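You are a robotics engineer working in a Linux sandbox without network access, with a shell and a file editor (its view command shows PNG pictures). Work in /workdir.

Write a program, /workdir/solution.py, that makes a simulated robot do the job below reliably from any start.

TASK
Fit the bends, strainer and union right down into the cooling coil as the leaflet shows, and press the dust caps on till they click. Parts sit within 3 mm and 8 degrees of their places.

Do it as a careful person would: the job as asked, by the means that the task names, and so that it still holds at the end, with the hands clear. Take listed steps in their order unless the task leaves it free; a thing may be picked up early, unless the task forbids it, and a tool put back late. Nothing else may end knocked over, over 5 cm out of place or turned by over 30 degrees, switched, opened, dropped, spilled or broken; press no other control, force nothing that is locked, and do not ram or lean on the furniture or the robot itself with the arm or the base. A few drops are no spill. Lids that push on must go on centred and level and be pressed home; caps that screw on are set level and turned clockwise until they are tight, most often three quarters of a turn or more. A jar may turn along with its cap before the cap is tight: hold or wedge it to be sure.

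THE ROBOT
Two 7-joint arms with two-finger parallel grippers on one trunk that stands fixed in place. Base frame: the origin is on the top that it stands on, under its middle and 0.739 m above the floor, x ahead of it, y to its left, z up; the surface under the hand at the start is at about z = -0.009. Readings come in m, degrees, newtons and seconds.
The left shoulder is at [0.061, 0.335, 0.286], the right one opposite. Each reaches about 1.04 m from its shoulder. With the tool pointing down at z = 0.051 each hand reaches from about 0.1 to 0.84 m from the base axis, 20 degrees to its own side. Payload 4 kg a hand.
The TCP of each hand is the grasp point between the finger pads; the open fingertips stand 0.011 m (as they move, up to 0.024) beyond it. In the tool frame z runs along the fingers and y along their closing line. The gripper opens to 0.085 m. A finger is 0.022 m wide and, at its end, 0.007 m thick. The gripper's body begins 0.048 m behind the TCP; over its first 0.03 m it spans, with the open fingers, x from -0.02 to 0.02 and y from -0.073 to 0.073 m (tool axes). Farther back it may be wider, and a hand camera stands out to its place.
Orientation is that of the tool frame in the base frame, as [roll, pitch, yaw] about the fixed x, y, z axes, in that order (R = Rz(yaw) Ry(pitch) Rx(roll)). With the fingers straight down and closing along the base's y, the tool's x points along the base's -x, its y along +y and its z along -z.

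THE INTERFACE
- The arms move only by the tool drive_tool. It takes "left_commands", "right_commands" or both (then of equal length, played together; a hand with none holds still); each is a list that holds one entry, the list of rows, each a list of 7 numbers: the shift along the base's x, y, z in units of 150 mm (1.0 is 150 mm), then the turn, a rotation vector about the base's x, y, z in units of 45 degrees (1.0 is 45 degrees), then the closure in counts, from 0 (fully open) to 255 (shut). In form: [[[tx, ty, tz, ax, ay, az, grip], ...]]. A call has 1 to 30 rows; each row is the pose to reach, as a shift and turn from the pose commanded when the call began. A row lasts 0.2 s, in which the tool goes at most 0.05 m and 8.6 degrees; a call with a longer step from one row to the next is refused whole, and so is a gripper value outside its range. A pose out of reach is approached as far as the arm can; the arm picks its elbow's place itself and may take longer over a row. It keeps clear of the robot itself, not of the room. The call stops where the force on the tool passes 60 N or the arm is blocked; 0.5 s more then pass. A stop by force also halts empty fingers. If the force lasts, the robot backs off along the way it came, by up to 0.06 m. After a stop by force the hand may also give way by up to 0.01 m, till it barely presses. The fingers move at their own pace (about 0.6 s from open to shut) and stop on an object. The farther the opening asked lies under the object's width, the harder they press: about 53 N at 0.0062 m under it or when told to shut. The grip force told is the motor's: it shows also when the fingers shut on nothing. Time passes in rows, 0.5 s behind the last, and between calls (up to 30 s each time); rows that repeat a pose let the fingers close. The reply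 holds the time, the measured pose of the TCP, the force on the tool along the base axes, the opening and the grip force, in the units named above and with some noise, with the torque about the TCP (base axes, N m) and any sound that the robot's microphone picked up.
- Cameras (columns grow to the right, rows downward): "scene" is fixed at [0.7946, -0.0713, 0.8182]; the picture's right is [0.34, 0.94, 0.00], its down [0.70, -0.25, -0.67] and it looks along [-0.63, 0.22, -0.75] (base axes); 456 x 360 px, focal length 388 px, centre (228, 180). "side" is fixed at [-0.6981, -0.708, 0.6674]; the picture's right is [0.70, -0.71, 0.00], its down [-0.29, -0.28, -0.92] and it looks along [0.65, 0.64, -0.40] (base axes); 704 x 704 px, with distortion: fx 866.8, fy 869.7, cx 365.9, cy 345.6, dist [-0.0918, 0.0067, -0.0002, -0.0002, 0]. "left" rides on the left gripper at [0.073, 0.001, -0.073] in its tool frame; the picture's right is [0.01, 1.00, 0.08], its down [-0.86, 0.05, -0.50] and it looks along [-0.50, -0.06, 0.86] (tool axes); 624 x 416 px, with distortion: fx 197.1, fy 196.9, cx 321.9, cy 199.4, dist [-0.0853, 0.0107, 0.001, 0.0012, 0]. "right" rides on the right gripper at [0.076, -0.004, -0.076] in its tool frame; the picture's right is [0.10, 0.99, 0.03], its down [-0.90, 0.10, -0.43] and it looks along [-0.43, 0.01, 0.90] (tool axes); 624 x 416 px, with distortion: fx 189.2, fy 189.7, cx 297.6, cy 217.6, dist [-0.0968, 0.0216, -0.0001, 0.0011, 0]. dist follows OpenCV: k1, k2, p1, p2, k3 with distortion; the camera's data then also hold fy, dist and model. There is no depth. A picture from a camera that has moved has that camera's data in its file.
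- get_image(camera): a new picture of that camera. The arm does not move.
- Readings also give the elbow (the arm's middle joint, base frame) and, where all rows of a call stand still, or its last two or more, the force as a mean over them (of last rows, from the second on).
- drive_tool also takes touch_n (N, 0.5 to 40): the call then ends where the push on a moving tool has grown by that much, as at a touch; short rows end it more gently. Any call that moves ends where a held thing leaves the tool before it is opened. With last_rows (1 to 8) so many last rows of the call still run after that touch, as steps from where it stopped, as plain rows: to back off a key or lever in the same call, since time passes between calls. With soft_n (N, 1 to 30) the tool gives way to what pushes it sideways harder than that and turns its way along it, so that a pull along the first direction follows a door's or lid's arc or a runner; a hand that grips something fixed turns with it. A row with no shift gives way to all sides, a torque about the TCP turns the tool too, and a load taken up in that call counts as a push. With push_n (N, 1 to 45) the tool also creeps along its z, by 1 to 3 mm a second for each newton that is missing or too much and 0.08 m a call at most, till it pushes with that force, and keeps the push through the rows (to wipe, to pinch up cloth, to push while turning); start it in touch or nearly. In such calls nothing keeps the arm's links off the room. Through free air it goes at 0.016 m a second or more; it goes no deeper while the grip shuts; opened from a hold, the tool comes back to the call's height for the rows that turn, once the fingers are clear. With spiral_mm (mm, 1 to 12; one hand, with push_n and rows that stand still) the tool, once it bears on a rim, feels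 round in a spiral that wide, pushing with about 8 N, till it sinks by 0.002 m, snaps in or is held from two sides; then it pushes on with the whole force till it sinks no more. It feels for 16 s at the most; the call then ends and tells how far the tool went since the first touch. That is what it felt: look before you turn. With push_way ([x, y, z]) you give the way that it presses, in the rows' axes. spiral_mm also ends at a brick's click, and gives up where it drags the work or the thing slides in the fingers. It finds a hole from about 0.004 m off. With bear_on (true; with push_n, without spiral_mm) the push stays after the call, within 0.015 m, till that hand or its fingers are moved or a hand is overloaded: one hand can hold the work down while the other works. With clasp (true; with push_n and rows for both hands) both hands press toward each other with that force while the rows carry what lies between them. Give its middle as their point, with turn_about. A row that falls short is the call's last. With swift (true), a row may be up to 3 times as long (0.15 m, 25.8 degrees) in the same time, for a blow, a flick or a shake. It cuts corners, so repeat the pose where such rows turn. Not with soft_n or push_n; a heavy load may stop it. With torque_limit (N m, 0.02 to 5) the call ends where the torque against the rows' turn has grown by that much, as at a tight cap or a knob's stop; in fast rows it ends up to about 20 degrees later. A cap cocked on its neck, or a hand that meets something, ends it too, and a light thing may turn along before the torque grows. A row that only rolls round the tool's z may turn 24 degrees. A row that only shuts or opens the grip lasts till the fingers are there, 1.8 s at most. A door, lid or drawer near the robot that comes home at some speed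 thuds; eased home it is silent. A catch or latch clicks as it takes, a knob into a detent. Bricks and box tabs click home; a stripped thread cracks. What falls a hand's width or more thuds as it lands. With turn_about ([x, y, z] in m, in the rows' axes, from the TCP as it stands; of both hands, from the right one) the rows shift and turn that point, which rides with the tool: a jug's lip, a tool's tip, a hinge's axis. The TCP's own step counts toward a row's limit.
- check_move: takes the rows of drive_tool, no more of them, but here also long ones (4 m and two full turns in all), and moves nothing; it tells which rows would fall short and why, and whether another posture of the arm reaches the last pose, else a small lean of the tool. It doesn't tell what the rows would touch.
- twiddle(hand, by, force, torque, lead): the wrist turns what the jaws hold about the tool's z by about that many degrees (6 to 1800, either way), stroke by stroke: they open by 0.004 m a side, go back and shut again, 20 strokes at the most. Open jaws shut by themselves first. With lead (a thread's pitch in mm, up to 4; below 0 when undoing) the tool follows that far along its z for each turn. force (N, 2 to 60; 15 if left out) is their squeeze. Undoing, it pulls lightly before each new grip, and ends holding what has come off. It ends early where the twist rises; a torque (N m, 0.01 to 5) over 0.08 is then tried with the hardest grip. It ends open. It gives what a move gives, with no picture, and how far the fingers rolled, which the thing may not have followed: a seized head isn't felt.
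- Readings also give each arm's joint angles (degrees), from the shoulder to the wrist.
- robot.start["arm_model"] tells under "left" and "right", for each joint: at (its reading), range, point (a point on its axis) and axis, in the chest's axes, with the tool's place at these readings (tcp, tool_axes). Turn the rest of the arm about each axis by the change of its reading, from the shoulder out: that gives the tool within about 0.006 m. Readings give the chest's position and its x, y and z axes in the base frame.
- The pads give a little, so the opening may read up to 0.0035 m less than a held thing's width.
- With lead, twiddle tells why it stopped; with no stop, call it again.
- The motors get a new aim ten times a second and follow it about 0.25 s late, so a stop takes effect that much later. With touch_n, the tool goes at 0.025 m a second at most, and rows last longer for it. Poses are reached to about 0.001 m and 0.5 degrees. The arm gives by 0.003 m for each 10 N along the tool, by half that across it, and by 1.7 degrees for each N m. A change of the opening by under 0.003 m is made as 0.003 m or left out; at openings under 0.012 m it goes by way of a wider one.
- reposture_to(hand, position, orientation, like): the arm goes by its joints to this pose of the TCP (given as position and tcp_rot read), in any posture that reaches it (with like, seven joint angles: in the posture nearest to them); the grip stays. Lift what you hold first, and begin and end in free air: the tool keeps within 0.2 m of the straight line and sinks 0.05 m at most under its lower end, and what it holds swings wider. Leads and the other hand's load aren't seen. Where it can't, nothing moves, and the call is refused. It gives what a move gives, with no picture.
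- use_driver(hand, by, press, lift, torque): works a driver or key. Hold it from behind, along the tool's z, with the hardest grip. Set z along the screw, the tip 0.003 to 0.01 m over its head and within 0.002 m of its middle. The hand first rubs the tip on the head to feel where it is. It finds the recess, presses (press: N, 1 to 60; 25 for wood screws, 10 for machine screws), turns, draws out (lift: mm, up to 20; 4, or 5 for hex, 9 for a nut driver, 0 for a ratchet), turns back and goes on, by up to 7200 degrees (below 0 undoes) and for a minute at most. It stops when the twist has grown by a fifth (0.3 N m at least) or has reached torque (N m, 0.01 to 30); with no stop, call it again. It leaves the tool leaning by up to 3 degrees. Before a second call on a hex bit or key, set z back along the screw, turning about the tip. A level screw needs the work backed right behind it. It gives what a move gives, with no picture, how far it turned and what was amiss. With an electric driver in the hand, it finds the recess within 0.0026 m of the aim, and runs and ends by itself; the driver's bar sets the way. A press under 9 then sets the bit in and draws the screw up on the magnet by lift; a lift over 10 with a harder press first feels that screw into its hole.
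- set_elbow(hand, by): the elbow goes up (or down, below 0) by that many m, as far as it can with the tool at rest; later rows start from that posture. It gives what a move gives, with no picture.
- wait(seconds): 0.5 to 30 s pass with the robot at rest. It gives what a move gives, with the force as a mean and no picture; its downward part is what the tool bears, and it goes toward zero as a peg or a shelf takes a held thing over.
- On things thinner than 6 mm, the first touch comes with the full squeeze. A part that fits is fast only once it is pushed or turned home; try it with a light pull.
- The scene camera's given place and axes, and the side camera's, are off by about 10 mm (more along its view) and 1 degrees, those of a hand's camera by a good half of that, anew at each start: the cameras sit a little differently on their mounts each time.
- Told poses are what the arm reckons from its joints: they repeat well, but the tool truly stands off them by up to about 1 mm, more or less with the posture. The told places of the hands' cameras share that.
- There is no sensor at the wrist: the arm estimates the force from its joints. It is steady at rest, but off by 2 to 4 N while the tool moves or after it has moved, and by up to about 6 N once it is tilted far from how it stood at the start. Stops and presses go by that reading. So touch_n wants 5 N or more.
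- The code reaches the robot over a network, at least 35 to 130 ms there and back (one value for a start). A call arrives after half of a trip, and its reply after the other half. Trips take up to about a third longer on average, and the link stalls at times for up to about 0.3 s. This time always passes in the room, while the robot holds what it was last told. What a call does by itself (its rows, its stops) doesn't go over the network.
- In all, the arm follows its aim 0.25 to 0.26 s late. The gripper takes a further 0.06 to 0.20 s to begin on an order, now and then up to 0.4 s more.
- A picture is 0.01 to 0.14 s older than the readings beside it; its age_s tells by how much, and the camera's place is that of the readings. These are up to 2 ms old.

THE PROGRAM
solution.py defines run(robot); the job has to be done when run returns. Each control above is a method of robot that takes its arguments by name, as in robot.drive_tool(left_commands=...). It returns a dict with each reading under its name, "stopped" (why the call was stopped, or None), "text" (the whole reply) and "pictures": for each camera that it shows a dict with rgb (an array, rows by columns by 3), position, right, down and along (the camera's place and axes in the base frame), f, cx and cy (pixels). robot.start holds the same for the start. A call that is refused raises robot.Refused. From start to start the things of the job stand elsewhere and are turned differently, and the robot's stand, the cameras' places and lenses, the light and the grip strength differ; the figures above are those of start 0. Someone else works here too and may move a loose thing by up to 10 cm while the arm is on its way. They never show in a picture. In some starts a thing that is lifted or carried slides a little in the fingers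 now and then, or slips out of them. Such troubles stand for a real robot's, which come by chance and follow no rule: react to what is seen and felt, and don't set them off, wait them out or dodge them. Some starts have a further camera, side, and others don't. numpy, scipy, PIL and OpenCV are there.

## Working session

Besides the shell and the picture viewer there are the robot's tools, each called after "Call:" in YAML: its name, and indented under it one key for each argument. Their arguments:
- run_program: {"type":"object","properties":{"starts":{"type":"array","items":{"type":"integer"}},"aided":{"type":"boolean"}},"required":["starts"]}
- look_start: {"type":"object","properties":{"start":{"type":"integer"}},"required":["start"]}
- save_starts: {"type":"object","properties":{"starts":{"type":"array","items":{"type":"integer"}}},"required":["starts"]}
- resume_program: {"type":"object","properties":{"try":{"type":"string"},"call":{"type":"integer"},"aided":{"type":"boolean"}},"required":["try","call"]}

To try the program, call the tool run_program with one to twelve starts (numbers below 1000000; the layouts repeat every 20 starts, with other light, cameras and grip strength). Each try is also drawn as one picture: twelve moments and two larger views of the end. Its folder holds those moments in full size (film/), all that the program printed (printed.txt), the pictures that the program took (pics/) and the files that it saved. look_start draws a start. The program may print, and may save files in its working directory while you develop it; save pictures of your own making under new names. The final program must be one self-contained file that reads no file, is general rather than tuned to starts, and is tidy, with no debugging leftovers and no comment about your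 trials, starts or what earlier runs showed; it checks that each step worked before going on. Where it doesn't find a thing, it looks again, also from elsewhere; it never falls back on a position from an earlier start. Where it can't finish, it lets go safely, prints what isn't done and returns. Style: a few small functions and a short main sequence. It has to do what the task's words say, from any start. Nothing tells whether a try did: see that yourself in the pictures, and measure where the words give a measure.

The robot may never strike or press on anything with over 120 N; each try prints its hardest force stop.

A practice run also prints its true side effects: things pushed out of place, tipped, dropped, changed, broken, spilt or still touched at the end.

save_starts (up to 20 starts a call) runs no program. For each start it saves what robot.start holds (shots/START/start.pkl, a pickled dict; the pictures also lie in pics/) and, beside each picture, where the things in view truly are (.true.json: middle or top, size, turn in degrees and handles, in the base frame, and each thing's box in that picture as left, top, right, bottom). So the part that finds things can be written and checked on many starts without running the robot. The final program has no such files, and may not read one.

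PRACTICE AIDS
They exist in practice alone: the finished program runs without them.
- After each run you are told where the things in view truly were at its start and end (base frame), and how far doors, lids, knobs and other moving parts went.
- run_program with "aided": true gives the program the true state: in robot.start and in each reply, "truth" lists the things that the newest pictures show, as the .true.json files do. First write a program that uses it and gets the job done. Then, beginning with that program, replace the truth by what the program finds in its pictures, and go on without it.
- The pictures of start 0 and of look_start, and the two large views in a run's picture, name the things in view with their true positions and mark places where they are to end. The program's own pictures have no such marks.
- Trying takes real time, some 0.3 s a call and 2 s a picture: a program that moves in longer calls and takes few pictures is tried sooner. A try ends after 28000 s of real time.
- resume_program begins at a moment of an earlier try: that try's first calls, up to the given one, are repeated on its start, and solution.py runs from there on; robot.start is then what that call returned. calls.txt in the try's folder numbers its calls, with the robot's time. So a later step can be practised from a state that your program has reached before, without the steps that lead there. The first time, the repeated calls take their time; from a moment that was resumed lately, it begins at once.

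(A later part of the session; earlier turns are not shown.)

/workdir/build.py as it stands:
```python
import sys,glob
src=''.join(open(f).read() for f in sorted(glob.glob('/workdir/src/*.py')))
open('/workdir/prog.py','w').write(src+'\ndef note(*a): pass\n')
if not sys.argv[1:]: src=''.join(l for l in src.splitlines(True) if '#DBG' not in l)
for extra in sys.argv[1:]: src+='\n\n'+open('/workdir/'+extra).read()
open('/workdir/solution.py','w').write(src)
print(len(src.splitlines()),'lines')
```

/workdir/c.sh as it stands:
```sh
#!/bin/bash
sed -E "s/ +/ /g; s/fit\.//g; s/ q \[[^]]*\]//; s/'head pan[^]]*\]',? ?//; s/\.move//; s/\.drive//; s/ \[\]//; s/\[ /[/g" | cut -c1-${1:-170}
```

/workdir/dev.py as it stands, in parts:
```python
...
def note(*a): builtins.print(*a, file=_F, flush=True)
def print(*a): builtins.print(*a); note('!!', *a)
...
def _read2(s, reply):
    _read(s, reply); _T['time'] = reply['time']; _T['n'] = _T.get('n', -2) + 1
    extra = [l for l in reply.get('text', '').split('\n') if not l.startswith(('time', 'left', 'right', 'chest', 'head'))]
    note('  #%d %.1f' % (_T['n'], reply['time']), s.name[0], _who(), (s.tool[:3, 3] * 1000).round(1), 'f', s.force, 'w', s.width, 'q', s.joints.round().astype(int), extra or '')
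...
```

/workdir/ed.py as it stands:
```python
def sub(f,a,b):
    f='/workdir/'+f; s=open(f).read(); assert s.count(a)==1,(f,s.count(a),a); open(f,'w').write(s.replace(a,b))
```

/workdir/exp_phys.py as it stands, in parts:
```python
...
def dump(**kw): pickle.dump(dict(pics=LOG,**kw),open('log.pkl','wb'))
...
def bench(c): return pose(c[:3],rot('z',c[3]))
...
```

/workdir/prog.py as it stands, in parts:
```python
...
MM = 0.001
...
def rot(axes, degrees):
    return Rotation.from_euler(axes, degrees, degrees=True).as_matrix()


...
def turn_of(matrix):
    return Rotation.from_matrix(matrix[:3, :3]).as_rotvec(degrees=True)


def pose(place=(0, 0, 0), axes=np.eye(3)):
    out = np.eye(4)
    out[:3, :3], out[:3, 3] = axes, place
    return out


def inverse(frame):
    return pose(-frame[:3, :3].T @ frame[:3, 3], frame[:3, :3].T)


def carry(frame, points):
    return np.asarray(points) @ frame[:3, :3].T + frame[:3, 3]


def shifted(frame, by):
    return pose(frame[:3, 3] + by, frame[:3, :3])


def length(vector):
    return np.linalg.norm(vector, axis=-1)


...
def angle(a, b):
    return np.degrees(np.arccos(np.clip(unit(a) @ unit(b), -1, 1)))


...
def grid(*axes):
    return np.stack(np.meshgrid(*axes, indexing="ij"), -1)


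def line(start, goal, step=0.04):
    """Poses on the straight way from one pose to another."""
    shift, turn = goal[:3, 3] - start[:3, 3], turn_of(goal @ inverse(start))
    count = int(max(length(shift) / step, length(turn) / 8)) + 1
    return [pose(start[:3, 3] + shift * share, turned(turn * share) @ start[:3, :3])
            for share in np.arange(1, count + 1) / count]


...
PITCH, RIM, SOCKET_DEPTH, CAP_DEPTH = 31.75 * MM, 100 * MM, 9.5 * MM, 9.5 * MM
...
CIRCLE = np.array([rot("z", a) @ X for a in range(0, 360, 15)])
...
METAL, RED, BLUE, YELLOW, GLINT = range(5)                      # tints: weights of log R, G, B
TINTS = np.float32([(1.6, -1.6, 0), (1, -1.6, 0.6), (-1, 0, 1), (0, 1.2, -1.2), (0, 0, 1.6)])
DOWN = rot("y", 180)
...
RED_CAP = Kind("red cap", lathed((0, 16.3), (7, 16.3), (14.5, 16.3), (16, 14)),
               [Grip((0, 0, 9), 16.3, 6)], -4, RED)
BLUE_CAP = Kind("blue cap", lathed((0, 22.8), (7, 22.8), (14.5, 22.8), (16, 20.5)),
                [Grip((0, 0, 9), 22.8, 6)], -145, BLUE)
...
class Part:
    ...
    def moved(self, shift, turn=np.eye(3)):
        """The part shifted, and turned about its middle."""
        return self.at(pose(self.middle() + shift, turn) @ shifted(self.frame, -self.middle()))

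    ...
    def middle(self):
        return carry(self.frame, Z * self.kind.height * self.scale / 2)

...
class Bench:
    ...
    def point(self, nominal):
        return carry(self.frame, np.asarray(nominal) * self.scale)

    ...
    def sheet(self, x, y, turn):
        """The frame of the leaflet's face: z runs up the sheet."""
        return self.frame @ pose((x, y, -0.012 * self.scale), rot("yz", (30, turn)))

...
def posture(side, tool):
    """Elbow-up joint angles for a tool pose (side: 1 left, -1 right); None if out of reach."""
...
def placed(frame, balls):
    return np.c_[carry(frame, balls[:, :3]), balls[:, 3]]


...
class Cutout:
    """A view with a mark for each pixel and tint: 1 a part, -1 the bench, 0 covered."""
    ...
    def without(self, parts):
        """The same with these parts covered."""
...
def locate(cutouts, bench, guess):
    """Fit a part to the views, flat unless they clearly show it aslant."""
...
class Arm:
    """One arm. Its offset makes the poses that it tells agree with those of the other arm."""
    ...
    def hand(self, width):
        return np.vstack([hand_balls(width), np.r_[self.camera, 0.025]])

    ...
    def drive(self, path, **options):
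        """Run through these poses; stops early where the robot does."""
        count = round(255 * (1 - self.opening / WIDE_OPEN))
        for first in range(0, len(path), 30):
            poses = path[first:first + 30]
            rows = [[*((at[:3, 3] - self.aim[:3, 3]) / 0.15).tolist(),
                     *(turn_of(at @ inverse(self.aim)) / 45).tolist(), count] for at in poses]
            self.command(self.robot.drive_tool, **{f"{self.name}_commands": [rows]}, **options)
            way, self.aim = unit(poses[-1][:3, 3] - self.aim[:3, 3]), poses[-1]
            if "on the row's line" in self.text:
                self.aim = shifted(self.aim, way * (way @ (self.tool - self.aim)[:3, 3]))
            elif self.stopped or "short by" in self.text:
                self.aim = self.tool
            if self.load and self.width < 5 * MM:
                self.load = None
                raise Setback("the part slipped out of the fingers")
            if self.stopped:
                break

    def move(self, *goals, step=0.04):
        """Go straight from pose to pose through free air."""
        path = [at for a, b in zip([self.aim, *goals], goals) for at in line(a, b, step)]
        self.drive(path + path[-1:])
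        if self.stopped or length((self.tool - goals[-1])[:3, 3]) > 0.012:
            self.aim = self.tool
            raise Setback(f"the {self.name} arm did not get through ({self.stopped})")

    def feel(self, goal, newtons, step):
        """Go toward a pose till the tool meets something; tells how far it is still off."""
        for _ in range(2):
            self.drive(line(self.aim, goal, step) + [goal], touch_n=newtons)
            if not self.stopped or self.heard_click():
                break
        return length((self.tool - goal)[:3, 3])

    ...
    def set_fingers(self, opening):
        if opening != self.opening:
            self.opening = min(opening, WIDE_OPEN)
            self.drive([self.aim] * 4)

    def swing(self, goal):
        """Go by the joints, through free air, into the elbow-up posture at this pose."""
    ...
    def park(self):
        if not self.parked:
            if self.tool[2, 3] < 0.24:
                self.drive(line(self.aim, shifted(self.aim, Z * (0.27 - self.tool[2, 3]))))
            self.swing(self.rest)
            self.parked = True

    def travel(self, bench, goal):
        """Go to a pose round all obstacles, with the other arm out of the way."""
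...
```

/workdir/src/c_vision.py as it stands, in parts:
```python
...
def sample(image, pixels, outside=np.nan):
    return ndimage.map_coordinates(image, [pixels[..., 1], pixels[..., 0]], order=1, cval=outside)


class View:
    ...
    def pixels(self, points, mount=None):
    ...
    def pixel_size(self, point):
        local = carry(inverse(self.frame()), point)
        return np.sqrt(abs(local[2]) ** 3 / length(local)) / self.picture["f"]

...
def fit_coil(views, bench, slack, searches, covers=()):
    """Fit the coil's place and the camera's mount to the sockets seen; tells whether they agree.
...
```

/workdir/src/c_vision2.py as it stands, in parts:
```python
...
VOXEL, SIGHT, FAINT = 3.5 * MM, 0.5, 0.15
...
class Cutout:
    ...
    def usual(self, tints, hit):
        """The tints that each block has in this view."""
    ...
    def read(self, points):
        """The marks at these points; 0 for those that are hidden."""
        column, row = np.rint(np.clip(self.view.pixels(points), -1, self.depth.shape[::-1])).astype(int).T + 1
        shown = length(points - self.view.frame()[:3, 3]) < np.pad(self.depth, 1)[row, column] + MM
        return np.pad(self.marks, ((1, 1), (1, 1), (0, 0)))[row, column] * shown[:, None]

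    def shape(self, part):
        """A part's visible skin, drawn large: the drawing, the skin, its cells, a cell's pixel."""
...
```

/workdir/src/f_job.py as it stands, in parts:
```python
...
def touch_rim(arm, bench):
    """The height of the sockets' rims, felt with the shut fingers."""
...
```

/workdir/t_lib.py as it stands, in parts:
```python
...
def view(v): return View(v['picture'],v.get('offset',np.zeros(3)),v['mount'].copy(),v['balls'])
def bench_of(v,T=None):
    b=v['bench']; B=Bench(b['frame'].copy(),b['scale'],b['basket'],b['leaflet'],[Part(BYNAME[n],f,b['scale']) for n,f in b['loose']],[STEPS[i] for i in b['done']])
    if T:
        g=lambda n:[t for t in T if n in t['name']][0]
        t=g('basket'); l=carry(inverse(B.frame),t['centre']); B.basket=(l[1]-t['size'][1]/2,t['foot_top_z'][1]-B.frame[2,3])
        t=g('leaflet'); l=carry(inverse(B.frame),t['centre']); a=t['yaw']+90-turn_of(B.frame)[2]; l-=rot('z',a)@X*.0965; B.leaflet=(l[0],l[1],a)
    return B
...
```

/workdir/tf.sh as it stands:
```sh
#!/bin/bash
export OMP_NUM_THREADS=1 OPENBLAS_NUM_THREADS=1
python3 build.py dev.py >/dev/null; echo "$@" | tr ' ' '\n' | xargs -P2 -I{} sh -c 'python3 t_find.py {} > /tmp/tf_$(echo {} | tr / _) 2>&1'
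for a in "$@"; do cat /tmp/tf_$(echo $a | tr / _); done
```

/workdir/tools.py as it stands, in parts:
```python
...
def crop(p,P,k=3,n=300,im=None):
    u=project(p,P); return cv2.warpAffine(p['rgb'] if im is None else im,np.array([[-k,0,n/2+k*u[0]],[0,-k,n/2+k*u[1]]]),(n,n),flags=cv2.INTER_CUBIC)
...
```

```bash
cd /workdir && python3 - <<'E'
import ed
s=ed.sub
s('src/c_vision.py','''    return ndimage.map_coordinates(image, [pixels[..., 1], pixels[..., 0]], order=1, cval=outside)''',
'''    return ndimage.map_coordinates(image, [pixels[..., 1], pixels[..., 0]], float, 1, cval=outside)''')
s('src/c_vision.py','''        self.rgb = cv2.GaussianBlur(picture["rgb"].astype(np.float32), (0, 0), 0.6)
''','''        self.size = picture["rgb"].shape[:2]
''')
s('src/c_vision.py','''    def frame(self, mount=None):''','''    @property
    def rgb(self):
        return cv2.GaussianBlur(self.picture["rgb"].astype(np.float32), (0, 0), 0.6)

    def frame(self, mount=None):''')
s('src/c_vision.py','(pixel < self.rgb.shape[1::-1])','(pixel < self.size[::-1])')
s('src/c_vision.py','for n in self.rgb.shape[:2])','for n in self.size)')
s('src/c_vision2.py','''    """A view with a mark for each pixel and tint: 1 a part, -1 the bench, 0 covered."""''',
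'''    """A view with a mark for each pixel and tint: from 100 (a part) to -100 (the bench); 0 if covered."""''')
s('src/c_vision2.py','''        self.tints, excess = tints - usual[0], tints - cv2.dilate(usual[hit], np.ones((3, 3)))''',
'''        self.table, excess = usual[0], tints - cv2.dilate(usual[hit], np.ones((3, 3)))''')
s('src/c_vision2.py','''        self.marks, self.depth = marks * shown[..., None], np.minimum(depth, SIGHT) * shown''',
'''        self.marks = (100 * marks).astype(np.int8) * shown[..., None]
        self.depth = (np.minimum(depth, SIGHT) / MM + 0.5).astype(np.int16) * shown''')
s('src/c_vision2.py','''        column, row = np.rint(np.clip(self.view.pixels(points), -1, self.depth.shape[::-1])).astype(int).T + 1
        shown = length(points - self.view.frame()[:3, 3]) < np.pad(self.depth, 1)[row, column] + MM''',
'''        column, row = np.rint(np.clip(self.view.pixels(points), -1, self.view.size[::-1])).astype(int).T + 1
        shown = self.view.distance(points) / MM < np.pad(self.depth, 1)[row, column] + 1''')
s('src/c_vision2.py','''        distance = length(part.middle() - self.view.frame()[:3, 3])
        shown = sample(self.depth, pixels, 0) > distance - 0.02
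        marks = sample(self.marks[..., part.kind.tint], pixels[shown], 0)
        tints = [sample(self.tints[..., k], pixels[shown][marks > 0.9], 0).sum() for k in (YELLOW, METAL)]
        return np.r_[marks.sum(), shown.sum(), tints] * (4 * cell * self.view.pixel_size(part.middle()) / MM) ** 2''',
'''        pixels = pixels[sample(self.depth, pixels, 0) > self.view.distance(part.middle()) / MM - 20]
        marks = sample(self.marks[..., part.kind.tint], pixels, 0) / 100
        column, row = np.rint(pixels[marks > 0.9]).astype(int).T
        tints = (np.log(self.view.picture["rgb"][row, column] + 8.0) @ TINTS.T - self.table).sum(0)
        cell_area = (4 * cell * self.view.pixel_size(part.middle()) / MM) ** 2
        return np.r_[marks.sum(), len(marks), tints[[YELLOW, METAL]]] * cell_area''')
s('src/c_vision2.py','sums[:, 12:]) / 12','sums[:, 12:]) / 1200')
s('src/c_vision2.py','> length(points - self.view.frame()[:3, 3]) - 0.015','> self.view.distance(points) / MM - 15')
s('src/c_vision2.py','key=lambda cutout: length(cutout.view.frame()[:3, 3] - point))','key=lambda cutout: cutout.view.distance(point))')
s('src/c_vision.py','''    def lens(self):''','''    def distance(self, points):
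        return length(points - self.frame()[:3, 3])

    def lens(self):''')
s('src/c_vision2.py','''def coloured_space(cutouts, bench):
    """The points over the bench that have a part's colour in nearly all views that show them."""
    across = np.arange(-0.3, 0.3, VOXEL), np.arange(-0.52, 0.52, VOXEL)
    heights = np.arange(-0.009, 0.135, VOXEL)
    low = grid(*across, heights[heights < 0.07])
    on_coil = grid(across[0][abs(across[0]) < 0.06], across[1][abs(across[1]) < 0.17], heights[heights >= 0.07])
    points = carry(bench.frame, np.vstack([low.reshape(-1, 3), on_coil.reshape(-1, 3)]))
    votes = np.zeros((len(points), 2), np.int8)
    for cutout in cutouts:
        marks = cutout.read(points).max(1)
        votes += np.c_[marks > 0, marks < -0.5]
        likely = votes[:, 1] < 2 + votes[:, 0] // 4
        points, votes = points[likely], votes[likely]
    points = points[votes[:, 0] >= 3 + 3 * votes[:, 1]]
''','''def coloured(cutouts, points):
    """The points that have a part's colour in nearly all views that show them."""
    votes = np.zeros((len(points), 2), np.int8)
    for cutout in cutouts:
        marks = cutout.read(points).max(1)
        votes += np.c_[marks > 0, marks < -50]
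        likely = votes[:, 1] < 2 + votes[:, 0] // 4
        points, votes = points[likely], votes[likely]
    return points[votes[:, 0] >= 3 + 3 * votes[:, 1]]


def coloured_space(cutouts, bench):
    """The coloured points over the bench and on the coil."""
    layers = []
    for height in np.arange(-0.009, 0.135, VOXEL):
        x, y = (86, 149) if height < 0.07 else (17, 48)
        layer = grid(np.arange(-x, x) * VOXEL, np.arange(-y, y) * VOXEL, [height])
        layers.append(coloured(cutouts, carry(bench.frame, layer.reshape(-1, 3))))
    points = np.vstack(layers)
''')
s('src/f_job.py','''            arm.travel(bench, shifted(tool, Z * 0.015))
            arm.feel(shifted(tool, -Z * 0.012), 6, 1.5 * MM)''','''            arm.travel(bench, shifted(tool, Z * 0.035))
            arm.feel(shifted(tool, -Z * 0.025), 6, 1.5 * MM)''')
s('src/f_job.py','slack, views = [20, 20, 20, 4, 6, 10, 10, 10, 1, 1, 1], []','slack, views = [20, 20, 0, 4, 6, 15, 15, 15, 1, 1, 1], []')
s('src/f_job.py','''            slack[2] = 0
            fit_coil(views, bench, slack, (6, 0))
            return views''','''            arm.mount[:3] += views[0].told[2, :3] * higher / MM
            fit_coil(views, bench, slack, (6, 0))
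            return views''')
s('src/f_job.py','''            bench.frame = shifted(bench.frame, Z * (touch_rim(arm, bench) - bench.point(Z * RIM)[2]))
''','''            higher = touch_rim(arm, bench) - bench.point(Z * RIM)[2]
            bench.frame = shifted(bench.frame, Z * higher)
''')
# dev log: stream the views to disk
s('dev.py',"_LOG = []; ","_LOG = open('log.pkl', 'wb'); ")
s('dev.py',"_LOG.append(dict(picture=v.picture, view=v, mount=s.mount,","_T['v'] = _T.get('v', -1) + 1\n    pickle.dump(dict(picture=v.picture, offset=s.offset, call=_T['n'], mount=s.mount,")
s('dev.py',"s.load.frame.copy())))\n","s.load.frame.copy())), _LOG); _LOG.flush()\n")
s('dev.py',"len(_LOG) - 1)","_T['v'])")
s('dev.py',"t = time.time()\n    try: _run","t = time.time(); pickle.dump(dict(start=_T['start']), _LOG)\n    try: _run")
s('dev.py',"""        note('END real %.0f s' % (time.time() - t))
        for v in _LOG: v['offset'] = v.pop('view').told[:3, 3] - v['picture']['position']
        pickle.dump(dict(views=_LOG, truth=_T['start']), open('log.pkl', 'wb'))""","""        import resource; note('END real %.0f s, cpu %.0f s, %d MB' % (time.time() - t, time.process_time(), resource.getrusage(resource.RUSAGE_SELF).ru_maxrss // 1024))""")
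s('tools.py',"""def log(run,s): return pickle.load(open(f'/workdir/runs/{run:03d}_start{s}/log.pkl','rb'))""",
"""def log(run,s):
    f=open(glob.glob(f'/workdir/runs/{run:03d}_*t{s}/log.pkl')[0],'rb'); D=pickle.load(f)
    if 'views' in D: return D
    V=[]
    while 1:
        try: V.append(pickle.load(f))
        except Exception: break
    last={v['hand']:v for v in V}
    for v in V: v['mount']=last[v['hand']]['mount']; v['offset']=last[v['hand']]['offset']
    return dict(views=V,truth=D['start'])""")
E
./tf.sh 9/1 9/5
```

```text
nb [ 2.3 -3.1 -3.6 -0.2  0.2] 2s 9/1 24s
   n 11 mean [-0.4   0.1  -0.52 -0.3   0.69] sd [0.55 0.39 0.16 0.78 0.1 ]
   spurious []
   peak MB 251
nb [ 1.3 -2.7 -3.9 -3.5 -0. ] 2s 9/5 25s
   n 11 mean [ 0.48 -0.51  0.35  0.54  0.56] sd [1.37 0.73 0.34 0.67 0.14]
   spurious []
   peak MB 256
```

```bash
cd /workdir && grep -v '^  #' runs/013_start5/out.txt | grep -v 'absent? bend' | sed -n '/PLAN union/,$p' | sed 's/np.float64//g' | ./c.sh 150 | head -75
```

```text
PLAN union right final cost 1.2 lean 0 0 [0.3744 -0.3353 0.017 ] tilt 0 w 0.0194 1.1s
absent? union 0.73 552
SETBACK the part slipped out of the fingers pipe_up.advance.insert.travel
!! union: the part slipped out of the fingers; looking again
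FOUND 4 of 4 in 18 red cap [199 -209 12] t0 0.85; blue cap [265 -298 12] t0 0.88; strainer [368 -169 33] t0 0.65; union [414 -218 28] t0 0.63
examine red cap 3 [0.7 -1.1 0. ] [(0, 238), (0, 239), (90, 230), (90, 225), (90, 223), (90, 224)] 0.87
ends 0 0.65 1.4413518
examine blue cap 4 [0.9 -0.1 0. ] [(0, 398), (0, 398), (90, 335), (90, 313), (90, 334), (90, 331)] 0.86
ends 0 0.65 1.515578
PLAN union right final cost 1.1 lean 0 0 [0.4137 -0.2175 0.0284] tilt 0 w 0.0194 1.1s
absent? union 0.81 554
SETBACK the part slipped out of the fingers pipe_up.advance.insert.travel
!! union: the part slipped out of the fingers; looking again
FOUND 4 of 4 in 18 red cap [199 -209 12] t0 0.84; blue cap [265 -298 12] t0 0.88; strainer [368 -169 33] t0 0.65; union [390 -95 15] t90 0.84
examine union 4 [0.5 0.6 -0. ] [(90, 512)] 0.73
examine red cap 3 [0.5 -0.8 0. ] [(0, 237), (0, 236), (90, 229), (90, 223), (90, 226), (90, 224)] 0.86
ends 0 0.65 1.3663682
examine blue cap 4 [1. -0.4 0. ] [(0, 409), (0, 407), (90, 325), (90, 323), (90, 321), (90, 304)] 0.89
ends 0 0.65 1.5308367
PLAN union right staging cost 3.7 lean 2 0 [0.3906 -0.0941 0.0149] tilt 90 w 0.0194 1.2s
examine union 4 [0.2 -0. -0. ] [(90, 523)] 0.74
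PLAN union right staging cost 6.3 lean 9 0 [0.3908 -0.0941 0.0148] tilt 90 w 0.0194 1.6s
absent? union 0.94 731
PLAN union right final cost 12.3 lean 30 60 [0.3286 -0.3764 0.0035] tilt 90 w 0.0194 0.5s
examine union 4 [-2. 2.9 -0.1] [(90, 521)] 0.73
PLAN union left final cost 12.6 lean 46 45 [0.3267 -0.3736 0.0034] tilt 90 w 0.0194 1.1s
absent? union 0.93 773
press 0 True 0.1
absent? union 0.76 1174
PLAN strainer left final cost 1.6 lean 0 0 [0.3677 -0.1687 0.0326] tilt 0 w 0.018 1.4s
absent? strainer 0.8 519
press 0 True -1.1
absent? strainer 0.74 1127
PLAN red cap left final cost 4.6 lean 0 0 [0.1997 -0.2101 0.0118] tilt 0 w 0.0154 1.6s
fitting [-0.7 1.7 0. ] ((150.24973506666097), (0.38277666319697884))
examine red cap 3 [0.3 -0.4 -0. ] [(0, 206), (0, 203), (90, 192), (90, 195), (90, 199), (90, 193)] 0.74
ends 0 0.65 1.4725407
PLAN red cap left final cost 4.6 lean 0 0 [0.2 -0.2105 0.0118] tilt 0 w 0.0154 1.6s
absent? red cap 0.97 268
slide [0. 0. 0.5]
press 0 False -6.1
press 1.7 False -5.1
press -1.7 False -7.1
press 3.4 False -5.3
press -3.4 False -7.1
press 0 False -5.0
press 5 False -5.2
press -5 False -6.8
SETBACK the red cap does not go home pipe_up.advance.insert
!! red cap: the red cap does not go home; looking again
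absent? union 0.7 1902
absent? strainer 0.75 1971
FOUND 2 of 2 in 18 red cap [201 -212 12] t90 0.79; blue cap [265 -299 12] t0 0.83
examine red cap 3 [0.2 -1.2 -0.1] [(90, 223), (0, 239), (90, 229), (90, 223), (90, 223), (90, 223)] 0.87
ends 0 0.65 1.4366941
examine blue cap 4 [1. 0.3 0. ] [(0, 406), (0, 405), (90, 333), (90, 320), (90, 322), (90, 332)] 0.88
ends 0 0.65 1.317833
PLAN red cap left final cost 5.4 lean 0 0 [0.2007 -0.2129 0.0118] tilt 0 w 0.0154 1.6s
fitting [-0. -0.9 0. ] ((139.58235805867142), (0.3685980314536364))
examine red cap 3 [0.4 0. 0.1] [(0, 216), (0, 213), (90, 212), (90, 218), (90, 220), (90, 212)] 0.85
ends 90 0.65 1.256378
PLAN red cap left staging cost 8.3 lean 6 0 [0.2011 -0.2128 0.0119] tilt 90 w 0.0154 2.5s
absent? red cap 0.93 285
SETBACK the part slipped out of the fingers pipe_up.advance.set_down.travel
!! red cap: the part slipped out of the fingers; looking again
absent? union 0.73 1910
absent? strainer 0.74 1995
FOUND 2 of 2 in 18 blue cap [265 -299 12] t0 0.84; red cap [413 -172 12] t90 0.81
examine red cap 4 [-0.2 1.2 -0. ] [(90, 241), (0, 191), (90, 240), (90, 237), (90, 184), (90, 241)] 0.87
ends 90 0.39410424 0.774811
examine blue cap 4 [1.2 0.5 0. ] [(0, 412), (0, 409), (90, 326), (90, 320), (90, 322), (90, 326)] 0.89
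ends 0 0.65 1.5032216
PLAN red cap left final cost 17.9 lean 31 60 [0.4126 -0.1709 0.0119] tilt 90 w 0.0154 0.6s
fitting [-0.3 0.5 0. ] ((145.49575180626087), (0.3791529791624792))
examine red cap 4 [-0.1 0.3 -0. ] [(90, 231), (17, 180), (90, 230), (90, 230), (90, 176), (90, 231)] 0.83
```

```bash
cd /workdir && sed -n '/absent? red cap 0.97/,/press -1.7/p' runs/013_start5/out.txt | head -42 | sed 's/pipe_up.advance.//; s/.command//' | ./c.sh 120; python3 - <<'E'
from t_lib import *
D=log(13,5); V=D['views']
for i,v in enumerate(V):
    if v['who'].endswith('insert'):
        T=v['truth']; print(i,v['time'],v['tool'][:3,3],[(t['name'][:8],t['centre'],t['tilt']) for t in T if 'red dust' in t['name'] or 'strainer' in t['name']])
ims=[]
for i,v in enumerate(V):
    if v['who'].endswith('insert'):
        ims.append(crop(v['picture'],(v['tool']@v['load'][1])[:3,3]-Z*.01,2,300))
sheet(ims,4,'v/a.png')
E
```

```text
absent? red cap 0.97 268
 #503 1197.0 l pick.feel [200.3 -210.2 31.5] f [-1. 0.4 0.9] w 0.0296 
 #504 1198.8 l pick.set_fingers [200.3 -210.3 31.5] f [-0.9 0.2 0.9] w 0.0152 
 #505 1200.8 l pick.feel [200.1 -210.1 56.5] f [0.3 0.4 -0.4] w 0.0152 
 #506 1204.6 l insert.travel [269.8 124.8 188.8] f [0.2 0.3 1.6] w 0.0152 
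 #507 picture 139 insert
slide [0. 0. 0.5]
 #508 1205.9 l insert [269.8 124.6 188.6] f [0.2 0.4 1.5] w 0.0152 
 #509 1209.9 l insert.press.feel [270.2 124. 165.6] f [0.6 1.4 0.7] w 0.0152 
 #510 1210.9 l insert.press [270.7 123.9 165.3] f [-0.2 1.3 7.1] w 0.0152 
 #511 1211.9 l insert.press [270.5 123.7 165.2] f [0.1 1.8 11.6] w 0.0152 
 #512 1212.9 l insert.press [271.2 123.5 163.7] f [0.4 1. 14. ] w 0.0152 
 #513 1213.9 l insert.press [271.1 123.3 162.6] f [0.7 1.4 15.9] w 0.0152 
 #514 1214.9 l insert.press [271.3 123.6 160.4] f [0.7 1.1 18.9] w 0.0152 
 #515 1216.0 l insert.press [270.3 123.7 159. ] f [1.2 1.1 20.4] w 0.0152 
 #516 1216.8 l insert.press [269.9 124.1 159.5] f [1.1 1.2 2.3] w 0.0152 
press 0 False -6.1
 #517 1218.3 l insert [270.1 124.5 188.9] f [0.5 0.4 -1.8] w 0.0152 
 #518 1219.4 l insert [271.1 123.7 188.6] f [0.1 0.4 -1.2] w 0.0152 
 #519 1223.4 l insert.press.feel [271.5 123.8 164.4] f [-0.7 -0.1 0.9] w 0.0152 
 #520 1224.4 l insert.press [271.6 123.8 162.6] f [-0.5 0. 0.9] w 0.0152 
 #521 1225.4 l insert.press [271.9 123.6 160. ] f [-0.9 0.2 1.1] w 0.0152 
 #522 1226.2 l insert.press [271.9 123.7 161. ] f [-1.2 0. 0.7] w 0.0152 
press 1.7 False -5.1
 #523 1227.6 l insert [271.9 123.8 189. ] f [-1.7 1.3 0.4] w 0.0152 
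 #524 1228.6 l insert [268.1 125.4 188.5] f [-0.2 1. 1.3] w 0.0152 
 #525 1232.6 l insert.press.feel [269.5 124.2 167.3] f [0. 1.2 5.2] w 0.0152 
 #526 1233.6 l insert.press [269.8 123.4 166.9] f [0. 1. 11.3] w 0.0152 
 #527 1234.6 l insert.press [270.4 123.4 166.6] f [-0.1 0.7 14.8] w 0.0152 
 #528 1235.6 l insert.press [267.9 126.2 158. ] f [-1.8 1.2 5.7] w 0.0152 
 #529 1236.4 l insert.press [268.7 124.8 158.3] f [-1.6 1.5 7.8] w 0.0152 
press -1.7 False -7.1
139 1204.6 [0.2698 0.1248 0.1888] [('copper i', [0.271, 0.123, 0.119], 0), ('red dust', [0.27, 0.124, 0.17], 0)]
208 1787.2 [0.2743 0.1462 0.1739] [('copper i', [0.27, 0.122, 0.119], 0), ('red dust', [0.27, 0.123, 0.17], 1)]
244 2161.0 [0.2549 0.1068 0.1738] [('copper i', [0.27, 0.122, 0.119], 0), ('red dust', [0.27, 0.123, 0.17], 1)]
```

View /workdir/v/a.png

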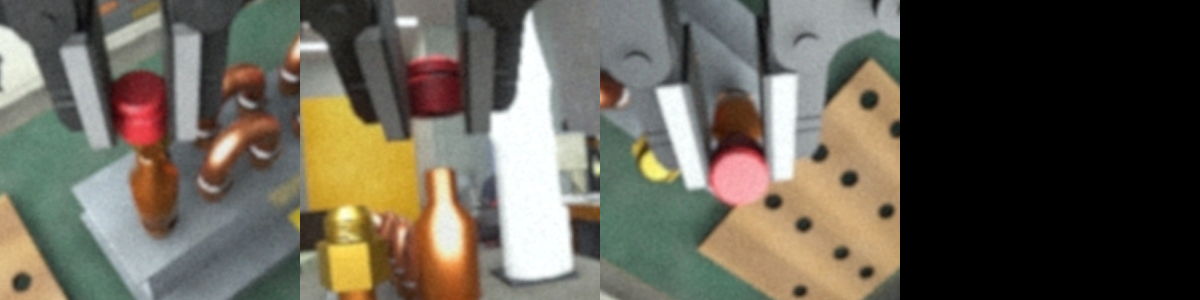

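```bash
cd /workdir && grep -v '^  #' runs/013_start10/out.txt | sed -n '/PLAN red cap/,$p' | grep -E '^(PLAN|press|SETB|slide|examine red|ends 90)' | sed 's/np.float64//g' | ./c.sh 130 | awk '/^press/{printf "%s; ", $0; next}{print}' | head -24; echo; sed -n '/^slide/,/^press/p' runs/013_start10/out.txt | head -14 | sed 's/pipe_up.advance.//; s/.command//' | ./c.sh 100; for s in 14 16; do echo == $s; grep -B7 -A3 'SETBACK the fingers met' runs/013_start$s/out.txt | sed 's/pipe_up.advance.//; s/.command//' | ./c.sh 150; grep 'PLAN front bend 3' runs/013_start$s/out.txt; done
```

```text
PLAN red cap left staging cost 7.4 lean 4 0 [0.2007 -0.2577 0.0021] tilt 90 w 0.0161 3.1s
examine red cap 3 [0.1 0.1 -0. ] [(90, 219), (28, 193), (90, 214), (51, 194), (90, 180), (90, 216)] 0.73
ends 90 0.29745203 0.67368615
PLAN red cap left staging cost 7.8 lean 8 0 [0.2008 -0.2577 0.0021] tilt 90 w 0.0161 3.0s
PLAN red cap left staging cost 6.9 lean 0 0 [0.2709 -0.2728 0.014 ] tilt 90 w 0.0161 1.4s
examine red cap 4 [0.8 -1.4 -0. ] [(90, 260), (0, 213), (90, 257), (90, 257), (90, 203), (90, 259)] 0.86
ends 90 0.2867715 0.80587095
PLAN red cap left staging cost 7.5 lean 3 0 [0.2717 -0.2742 0.014 ] tilt 90 w 0.0161 1.9s
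PLAN red cap left final cost 12.8 lean 45 45 [0.4388 -0.2515 0.014 ] tilt 90 w 0.0161 0.4s
examine red cap 3 [0.8 0.1 -0. ] [(90, 264), (0, 239), (90, 264), (90, 264), (90, 183), (90, 216)] 0.87
ends 90 0.51949555 0.7461168
PLAN red cap left final cost 14.8 lean 30 60 [0.4396 -0.2514 0.014 ] tilt 90 w 0.0161 0.5s
slide [0. 0. 0.]
press 0 False 10.7; press 1.7 False 9.4; press -1.7 False 9.4; press 3.4 False 9.4; press -3.4 False 9.3; press 0 False 9.3; press 5 False 9.6; press -5 False 9.1; SETBACK the red cap does not go home pipe_up.advance.insert
examine red cap 4 [0.2 0. -0. ] [(90, 270), (0, 177), (90, 268), (90, 269), (90, 114), (90, 155)] 0.9
ends 90 0.551297 0.5899572
PLAN red cap left final cost 18.1 lean 31 60 [0.4382 -0.2512 0.0139] tilt 90 w 0.0161 6.0s
examine red cap 3 [0.7 0.7 0. ] [(90, 263), (0, 238), (90, 264), (90, 264), (90, 182), (90, 213)] 0.87
ends 90 0.5289805 0.84522265
PLAN red cap right final cost 17.6 lean 31 60 [0.4389 -0.2505 0.0139] tilt 90 w 0.0161 0.5s
slide [0. 0. 0.2]
press 0 False 10.2; press 1.7 False 9.4; press -1.7 False 9.5; press 3.4 False 9.0; press -3.4 False 9.4; press 0 False 9.2; press 5 False 9.2; press -5 False 9.3; SETBACK the red cap does not go home pipe_up.advance.insert
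examine red cap 4 [0.3 0.2 -0. ] [(90, 274), (0, 178), (90, 271), (90, 272), (90, 113), (90, 156)] 0.91
ends 90 0.5135061 0.5785689

slide [0. 0. 0.]
 #385 921.1 l insert [295.4 51.5 181. ] f [-2.3 -1. 1. ] w 0.0161 
 #386 924.0 l insert.press.feel [295.7 51.1 168.7] f [-3.7 -0.6 2.5] w 0.0161 ["stopped in row 11 (l
 #387 925.4 l insert.press.feel [295.8 51.1 168.7] f [-2.9 -0.9 2.7] w 0.0161 ["stopped in row 4 (le
 #388 926.4 l insert.press [295.6 51.1 168.6] f [-4.3 -0.7 11.6] w 0.0161 
 #389 927.4 l insert.press [295.8 51. 168.4] f [-3.9 0. 16.1] w 0.0161 
 #390 928.2 l insert.press [295.2 51.3 168.9] f [-3.5 -1.5 2.8] w 0.0161 
press 0 False 10.7
slide [0. 0. 0.2]
 #551 1262.4 r insert [293.7 67.9 181.3] f [-0.7 -1.1 1.5] w 0.0161 
 #552 1265.4 r insert.press.feel [294.1 68.5 168.6] f [-1.2 -2. 2.6] w 0.0161 ["stopped in row 12 (r
 #553 1266.8 r insert.press.feel [293.8 68.9 168.4] f [-0.8 -2.4 2.5] w 0.0161 ["stopped in row 4 (r
 #554 1267.8 r insert.press [293.6 68.5 168.3] f [0. -2. 4.8] w 0.0161 
 #555 1268.8 r insert.press [294.4 68.7 168.2] f [-1.4 -1.7 12.2] w 0.0161 
== 14
 #224 530.4 r pick.set_fingers [264.4 78.4 184.2] f [0.3 -0.5 1.1] w 0.0179 
 #225 531.5 r pick.travel [293.3 67.9 200.2] f [-0.2 -0.1 1.8] w 0.0179 
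 #226 536.8 r pick.travel.swing [186.8 282.7 200. ] f [-1.5 -2.7 1.2] w 0.0179 
 #227 538.2 r pick.travel [174.4 309.8 98.6] f [-1.5 -4.2 1.4] w 0.0179 
 #228 picture 53 pick
absent? bend 0.69 494
 #229 540.8 r pick.feel [173.7 327.7 67.6] f [-2.7 -1.4 1.7] w 0.0179 
SETBACK the fingers met something beside the bend pick
 #230 542.9 r back_out.let_go.set_fingers [174.2 327.6 68. ] f [-3.1 -2.6 1. ] w 0.0253 
 #231 544.2 r back_out.let_go [174.8 302.3 112. ] f [-1.8 -3.9 1.5] w 0.0253 
!! front bend 3: the fingers met something beside the bend; looking again
PLAN front bend 3 right final cost 9.6 lean 30 30 [0.1734 0.3432 0.0289] tilt 0 w 0.012 0.3s
== 16
 #240 548.4 r pick.travel [174.4 174.5 99.9] f [0.2 -0.2 -1. ] w 0.0452 
 #241 551.3 r pick.travel.swing [212.6 198.6 99.8] f [-1.5 -1.8 -2.2] w 0.0452 
 #242 552.2 r pick.travel [212.3 198.7 74.4] f [-1.5 -1.1 0.1] w 0.0452 
 #243 picture 59 pick
absent? bend 0.91 1071
 #244 555.6 r pick.feel [200.9 209.6 33.3] f [-0.1 -2.5 3.6] w 0.0452 ["stopped in row 12 (right hand): the force on the tool changed by as much as wa
 #245 556.8 r pick.feel [202.4 213. 32.3] f [1.2 -2.7 9. ] w 0.0456 
SETBACK the fingers met something beside the bend pick
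 #246 559.1 r back_out.let_go.set_fingers [202.1 212.4 32.9] f [-0.3 -2.4 -1.4] w 0.0524 
 #247 560.5 r back_out.let_go [213.9 201.1 73.9] f [-0.7 -0.9 -2.7] w 0.0524 
!! front bend 3: the fingers met something beside the bend; looking again
PLAN front bend 3 right staging cost 23.0 lean 6 30 [0.2043 0.2046 0.0102] tilt 91 w 0.0396 2.4s
PLAN front bend 3 right staging cost 27.4 lean 21 45 [0.2044 0.2046 0.0102] tilt 90 w 0.0396 0.9s
PLAN front bend 3 right staging cost 25.7 lean 5 30 [0.207  0.2068 0.0105] tilt 91 w 0.0396 1.1s
PLAN front bend 3 right staging cost 25.8 lean 5 30 [0.2071 0.2068 0.0104] tilt 91 w 0.0396 1.1s
```

```bash
cd /workdir && python3 - <<'E'
import ed
ed.sub('dev.py',"('time', 'left', 'right', 'chest', 'head')","('time', 'left_', 'right_', 'chest', 'head ')")
E
cat > exp_self.py <<'E'
def _run(robot):
    arms = right, left = Arm(robot, "right"), Arm(robot, "left")
    right.other, left.other = left, right
    left.park()
    col = np.array([0.06, 0.33, 0]); first = True
    for w in (0.02, 0.055):
      right.set_fingers(w)
      for az, ln, yaw in ((-30,0,0),(-30,0,90),(-30,0,-90),(-30,0,170),(-60,15,0),(-60,30,0),(-60,30,90),(-60,45,0),(-60,45,90),(-60,30,170),(-80,45,-90),(-80,60,0)):
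        d = rot('z', az) @ X
        axes = rot('z', az) @ rot('y', ln) @ rot('z', yaw) @ DOWN
        a = pose(col + d * (0.2 if ln < 20 else 0.17) + Z * 0.1, axes); b = pose(col + d * 0.055 + Z * 0.1, axes)
        if posture(-1, a) is None: note('R noposture', az, ln, yaw); continue
        try:
            right.swing(pose((0.3, 0.1, 0.3), axes) if posture(-1, pose((0.3, 0.1, 0.3), axes)) is not None else pose((0.25, 0.1, 0.22), axes)); right.move(shifted(a, Z * .08), a)
            right.drive(line(right.aim, b, 0.006), touch_n=6)
            balls = placed(right.tool, right.hand(right.width)); g = np.hypot(*(balls[:, :2] - col[:2]).T) - balls[:, 3] - .052
            txt = [l for l in right.text.split('\n') if not l.startswith(('time', 'left_', 'right_', 'chest', 'head '))]
            note('R', w, az, ln, yaw, 'dist %.0f gap %.1f' % (1e3 * np.hypot(*(right.tool[:2, 3] - col[:2])), 1e3 * g.min()), (right.hand(right.width)[g.argmin()] * 1e3).round(), 'rot %.0f' % length(turn_of(right.tool @ inverse(a))), txt)
            right.aim = right.tool; right.move(a, shifted(a, Z * .08), pose((0.28, 0.12, 0.22), axes))
        except Exception as e: note('R', az, ln, yaw, repr(e)[:100])
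E
python3 build.py dev.py exp_self.py; python3 - <<'E'
from t_lib import *
D=log(13,10); V=D['views']; ims=[]
for i,v in enumerate(V):
    if 'examine' in v['who'] and 800<v['time']<1130:
        t=[t for t in v['truth'] if 'red dust' in t['name']]
        if t and length(v['tool'][:3,3]-t[0]['centre'])<.13: print(i,v['time'],t[0]['centre'],t[0]['tilt'],t[0]['yaw'],end='; '); ims.append(crop(v['picture'],t[0]['centre'],4,160))
sheet(ims[:16],8,'v/a.png')
E
```

```text
1475 lines
78 800.4 [0.272, -0.275, 0.015] 90 -89.0; 79 808.9 [0.272, -0.275, 0.015] 90 -89.0; 80 816.2 [0.272, -0.275, 0.015] 90 -89.0; 81 823.3 [0.272, -0.275, 0.015] 90 -89.0; 87 880.1 [0.439, -0.252, 0.015] 90 -61.0; 88 892.1 [0.439, -0.252, 0.015] 90 -61.0; 89 898.8 [0.439, -0.252, 0.015] 90 -61.0; 110 1128.0 [0.438, -0.251, 0.015] 90 -61.0; 
```

View /workdir/v/a.png

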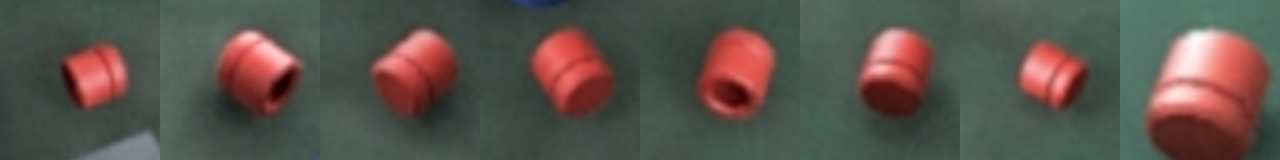

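Call:
run_program:
  starts: [10]
  aided: true

```text
start 10: the program ran to its end; ended at 256 s after 67 calls; force stops 0; side effects: none; picture: runs/014_start10/film.png
truly, at the start (base frame, m): copper return bend middle [0.267, 0.23, 0.026], turned 91.0 degrees; copper return bend middle [0.268, 0.156, 0.026], turned 91.0 degrees; copper return bend middle [0.316, 0.231, 0.026], turned 91.0 degrees; copper return bend middle [0.317, 0.156, 0.026], turned 91.0 degrees; copper return bend middle [0.366, 0.231, 0.026], turned 91.0 degrees; copper return bend middle [0.367, 0.157, 0.026], turned 91.0 degrees; copper return bend middle [0.488, 0.24, 0.026], turned 21.0 degrees; copper inlet strainer middle [0.396, -0.341, 0.036], turned 56.0 degrees; brass outlet union middle [0.351, -0.268, 0.032], turned -70.0 degrees; red dust cap middle [0.201, -0.258, 0.003], turned -94.0 degrees; blue dust cap middle [0.315, -0.285, 0.014], turned -169.0 degrees; small cooling coil middle [0.329, -0.056, 0.056], turned -89.0 degrees; coil leaflet middle [0.625, 0.012, 0.127], turned -87.0 degrees; blue shirt middle [0.347, 0.426, 0.042], its own corners (two of the hem, then the upper outer ends) [[0.356, 0.332, 0.002], [0.328, 0.437, 0.0], [0.476, 0.347, 0.011], [0.288, 0.356, 0.0]], the middle of its top edge [0.378, 0.537, 0.003], 12% lying open; coil job board middle [0.359, -0.056, 0.008], turned -89.0 degrees; washing basket middle [0.369, 0.434, 0.037], turned 1.0 degrees
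truly, at the end (base frame, m): copper return bend middle [0.267, 0.23, 0.026], turned 91.0 degrees; copper return bend middle [0.268, 0.156, 0.026], turned 91.0 degrees; copper return bend middle [0.316, 0.231, 0.026], turned 91.0 degrees; copper return bend middle [0.317, 0.156, 0.026], turned 91.0 degrees; copper return bend middle [0.366, 0.231, 0.026], turned 91.0 degrees; copper return bend middle [0.367, 0.157, 0.026], turned 91.0 degrees; copper return bend middle [0.488, 0.24, 0.026], turned 21.0 degrees; copper inlet strainer middle [0.396, -0.341, 0.036], turned 56.0 degrees; brass outlet union middle [0.351, -0.268, 0.032], turned -70.0 degrees; red dust cap middle [0.201, -0.258, 0.003], turned -94.0 degrees; blue dust cap middle [0.315, -0.285, 0.014], turned -169.0 degrees; small cooling coil middle [0.329, -0.056, 0.056], turned -89.0 degrees; coil job board middle [0.359, -0.056, 0.008], turned -89.0 degrees; blue shirt middle [0.347, 0.426, 0.042], its own corners (two of the hem, then the upper outer ends) [[0.356, 0.332, 0.002], [0.328, 0.437, 0.0], [0.476, 0.347, 0.011], [0.288, 0.356, 0.0]], the middle of its top edge [0.378, 0.537, 0.003], 12% lying open; coil leaflet middle [0.625, 0.012, 0.127], turned -87.0 degrees; washing basket middle [0.369, 0.434, 0.037], turned 1.0 degrees
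```

```bash
cd /workdir && grep '^R' runs/014_start10/out.txt | ./c.sh 210; cat > t_cap.py <<'E'
from t_lib import *
import itertools
def groups(run,s):
    V=log(run,s)['views']; out=[]
    for v in V:
        if 'examine' not in v['who'] or not v['truth']: continue
        T=[t for t in v['truth'] if 'dust' in t['name']]
        if not T: continue
        aim=v['tool'][:2,3]-v['tool'][:2,0]*(.85*(v['tool'][2,3]-T[0]['centre'][2]+.075)-.08)
        t=min(T,key=lambda t:length(aim-t['centre'][:2]))
        if length(aim-t['centre'][:2])>.012: continue
        if out and out[-1][0]['name']==t['name'] and v['time']-out[-1][1][-1]['time']<25 and v['who']==out[-1][1][-1]['who']: out[-1][1].append(v)
        else: out.append((t,[v]))
    return [g for g in out if len(g[1])>2]
def case(t,vs):
    b=bench_of(vs[-1]); k=RED_CAP if 'red' in t['name'] else BLUE_CAP
    p=Part(k,pose(np.array(t['centre'])-Z*.008*b.scale),b.scale)
    C=[Cutout(view(v),b).without([q for q in b.loose if q.kind is not k]) for v in vs]
    return b,p,C
if __name__=='__main__':
  for r,s in ((12,2),(13,3),(13,5),(13,6),(13,10)):
    for t,vs in groups(r,s)[:2]:
        b,p,C=case(t,vs); fits=[locate(C,b,p.moved(0,rot('yz',a))) for a in ((0,0),(90,0),(90,45),(90,90),(90,135))]
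        p=max(fits,key=lambda f:f.area); R=p.kind.rings[0,0,0]; zs=np.arange(2,14.6,.5); pr=[]
        for c in C:
            pts=carry(p.frame,(CIRCLE*R+Z*zs[:,None,None]*MM)*b.scale); ok=angle(CIRCLE@p.frame[:3,:3].T,c.view.frame()[:3,3]-p.middle())<65
            pr+=list(np.log(sample(c.view.rgb.mean(-1),c.view.pixels(pts[:,ok]))).T)
        pr=np.mean(pr,0); d=(pr[:-6]+pr[6:])/2-pr[3:-3]
        print(s,p.kind.name,t['tilt'],round(angle(p.frame[:3,2],Z)),'groove',zs[3:-3][d.argmax()],d.max().round(3))
E
python3 t_cap.py
```

```text
R 0.02 -30 0 0 dist 152 gap -8.0 [83. -3. -86. 25.] rot 0 ["right hand out of reach, approached as far as the arm can: row 9 (row 9: the arm would meet the robot's body; short by 0.004 m and 0.0 degrees)", "rig
R noposture -30 0 90
R 0.02 -30 0 -90 dist 121 gap 4.3 [6. -47. -70. 18.] rot 0 ["right hand out of reach, approached as far as the arm can: row 15 (row 15: the arm would meet the robot's body; short by 0.009 m and 0.0 degrees)", "
R 0.02 -30 0 170 dist 113 gap -11.1 [-45. 0. -95. 28.] rot 0 ["right hand out of reach, approached as far as the arm can: row 16 (row 16: the arm would meet the robot's body; short by 0.005 m and 0.0 degrees)",
R 0.02 -60 15 0 dist 126 gap -9.9 [83. -3. -86. 25.] rot 0 ['right hand out of reach, approached as far as the arm can: row 14 (row 14: the arm would meet the other arm; short by 0.007 m and 0.0 degrees)', "rig
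R 0.02 -60 30 0 dist 92 gap -13.9 [83. -3. -86. 25.] rot 0 ['right hand out of reach, approached as far as the arm can: row 15 (row 15: the arm would meet the other arm; short by 0.009 m and 0.0 degrees)', "rig
R -60 30 90 AttributeError("'NoneType' object has no attribute 'tolist'")
R 0.02 -60 45 0 dist 79 gap 2.7 [11. 10. 24. 0.] rot 0 ["right hand out of reach, approached as far as the arm can: row 17 (row 17: the arm would meet the robot's body; short by 0.006 m and 0.0 degrees)", "righ
R 0.02 -60 45 90 dist 82 gap 1.7 [11. 17. 24. 0.] rot 0 ["right hand out of reach, approached as far as the arm can: row 16 (row 16: the arm would meet the robot's body; short by 0.004 m and 0.0 degrees)", "rig
R 0.02 -60 30 170 dist 75 gap 0.9 [-11. 10. 24. 0.] rot 0 ["right hand out of reach, approached as far as the arm can: row 17 (row 17: the arm would meet the robot's body; short by 0.004 m and 0.0 degrees)", "r
R noposture -80 45 -90
R noposture -80 60 0
R 0.055 -30 0 0 dist 152 gap -8.2 [83. -3. -86. 25.] rot 0 ["right hand out of reach, approached as far as the arm can: row 9 (row 9: the arm would meet the robot's body; short by 0.004 m and 0.0 degrees)", "ri
R noposture -30 0 90
R 0.055 -30 0 -90 dist 125 gap 3.2 [6. -52. -70. 18.] rot 0 ["right hand out of reach, approached as far as the arm can: row 14 (row 14: the arm would meet the robot's body; short by 0.006 m and 0.0 degrees)", 
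R 0.055 -30 0 170 dist 112 gap -12.0 [-45. 0. -95. 28.] rot 0 ["right hand out of reach, approached as far as the arm can: row 16 (row 16: the arm would meet the robot's body; short by 0.005 m and 0.0 degrees)"
R 0.055 -60 15 0 dist 126 gap -8.7 [83. -3. -86. 25.] rot 0 ['right hand out of reach, approached as far as the arm can: row 14 (row 14: the arm would meet the other arm; short by 0.007 m and 0.0 degrees)', "ri
R 0.055 -60 30 0 dist 93 gap -13.6 [83. -3. -86. 25.] rot 0 ['right hand out of reach, approached as far as the arm can: row 15 (row 15: the arm would meet the other arm; short by 0.009 m and 0.0 degrees)', "ri
R -60 30 90 AttributeError("'NoneType' object has no attribute 'tolist'")
R 0.055 -60 45 0 dist 71 gap -4.6 [83. -3. -86. 25.] rot 0 ["right hand out of reach, approached as far as the arm can: row 18 (row 18: the arm would meet the robot's body; short by 0.004 m and 0.0 degrees)", "
R 0.055 -60 45 90 dist 92 gap 2.2 [-11. 35. 20. 0.] rot 0 ["right hand out of reach, approached as far as the arm can: row 15 (row 15: the arm would meet the robot's body; short by 0.008 m and 0.0 degrees)", "r
R 0.055 -60 30 170 dist 68 gap -2.8 [-45. 0. -95. 28.] rot 0 ['right hand out of reach, approached as far as the arm can: row 19 (row 19: the arm would meet the other arm; short by 0.007 m and 0.0 degrees)', "r
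R noposture -80 45 -90
R noposture -80 60 0
2 red cap 0 0 groove 5.0 0.033
2 blue cap 0 0 groove 12.0 0.017
3 red cap 0 0 groove 13.0 0.048
3 blue cap 0 0 groove 12.5 0.029
5 red cap 0 0 groove 13.0 0.042
5 blue cap 0 0 groove 13.0 0.027
6 red cap 90 90 groove 4.0 0.062
6 blue cap 0 0 groove 13.0 0.056
10 red cap 90 90 groove 10.5 0.084
10 blue cap 0 4 groove 11.5 0.06
```

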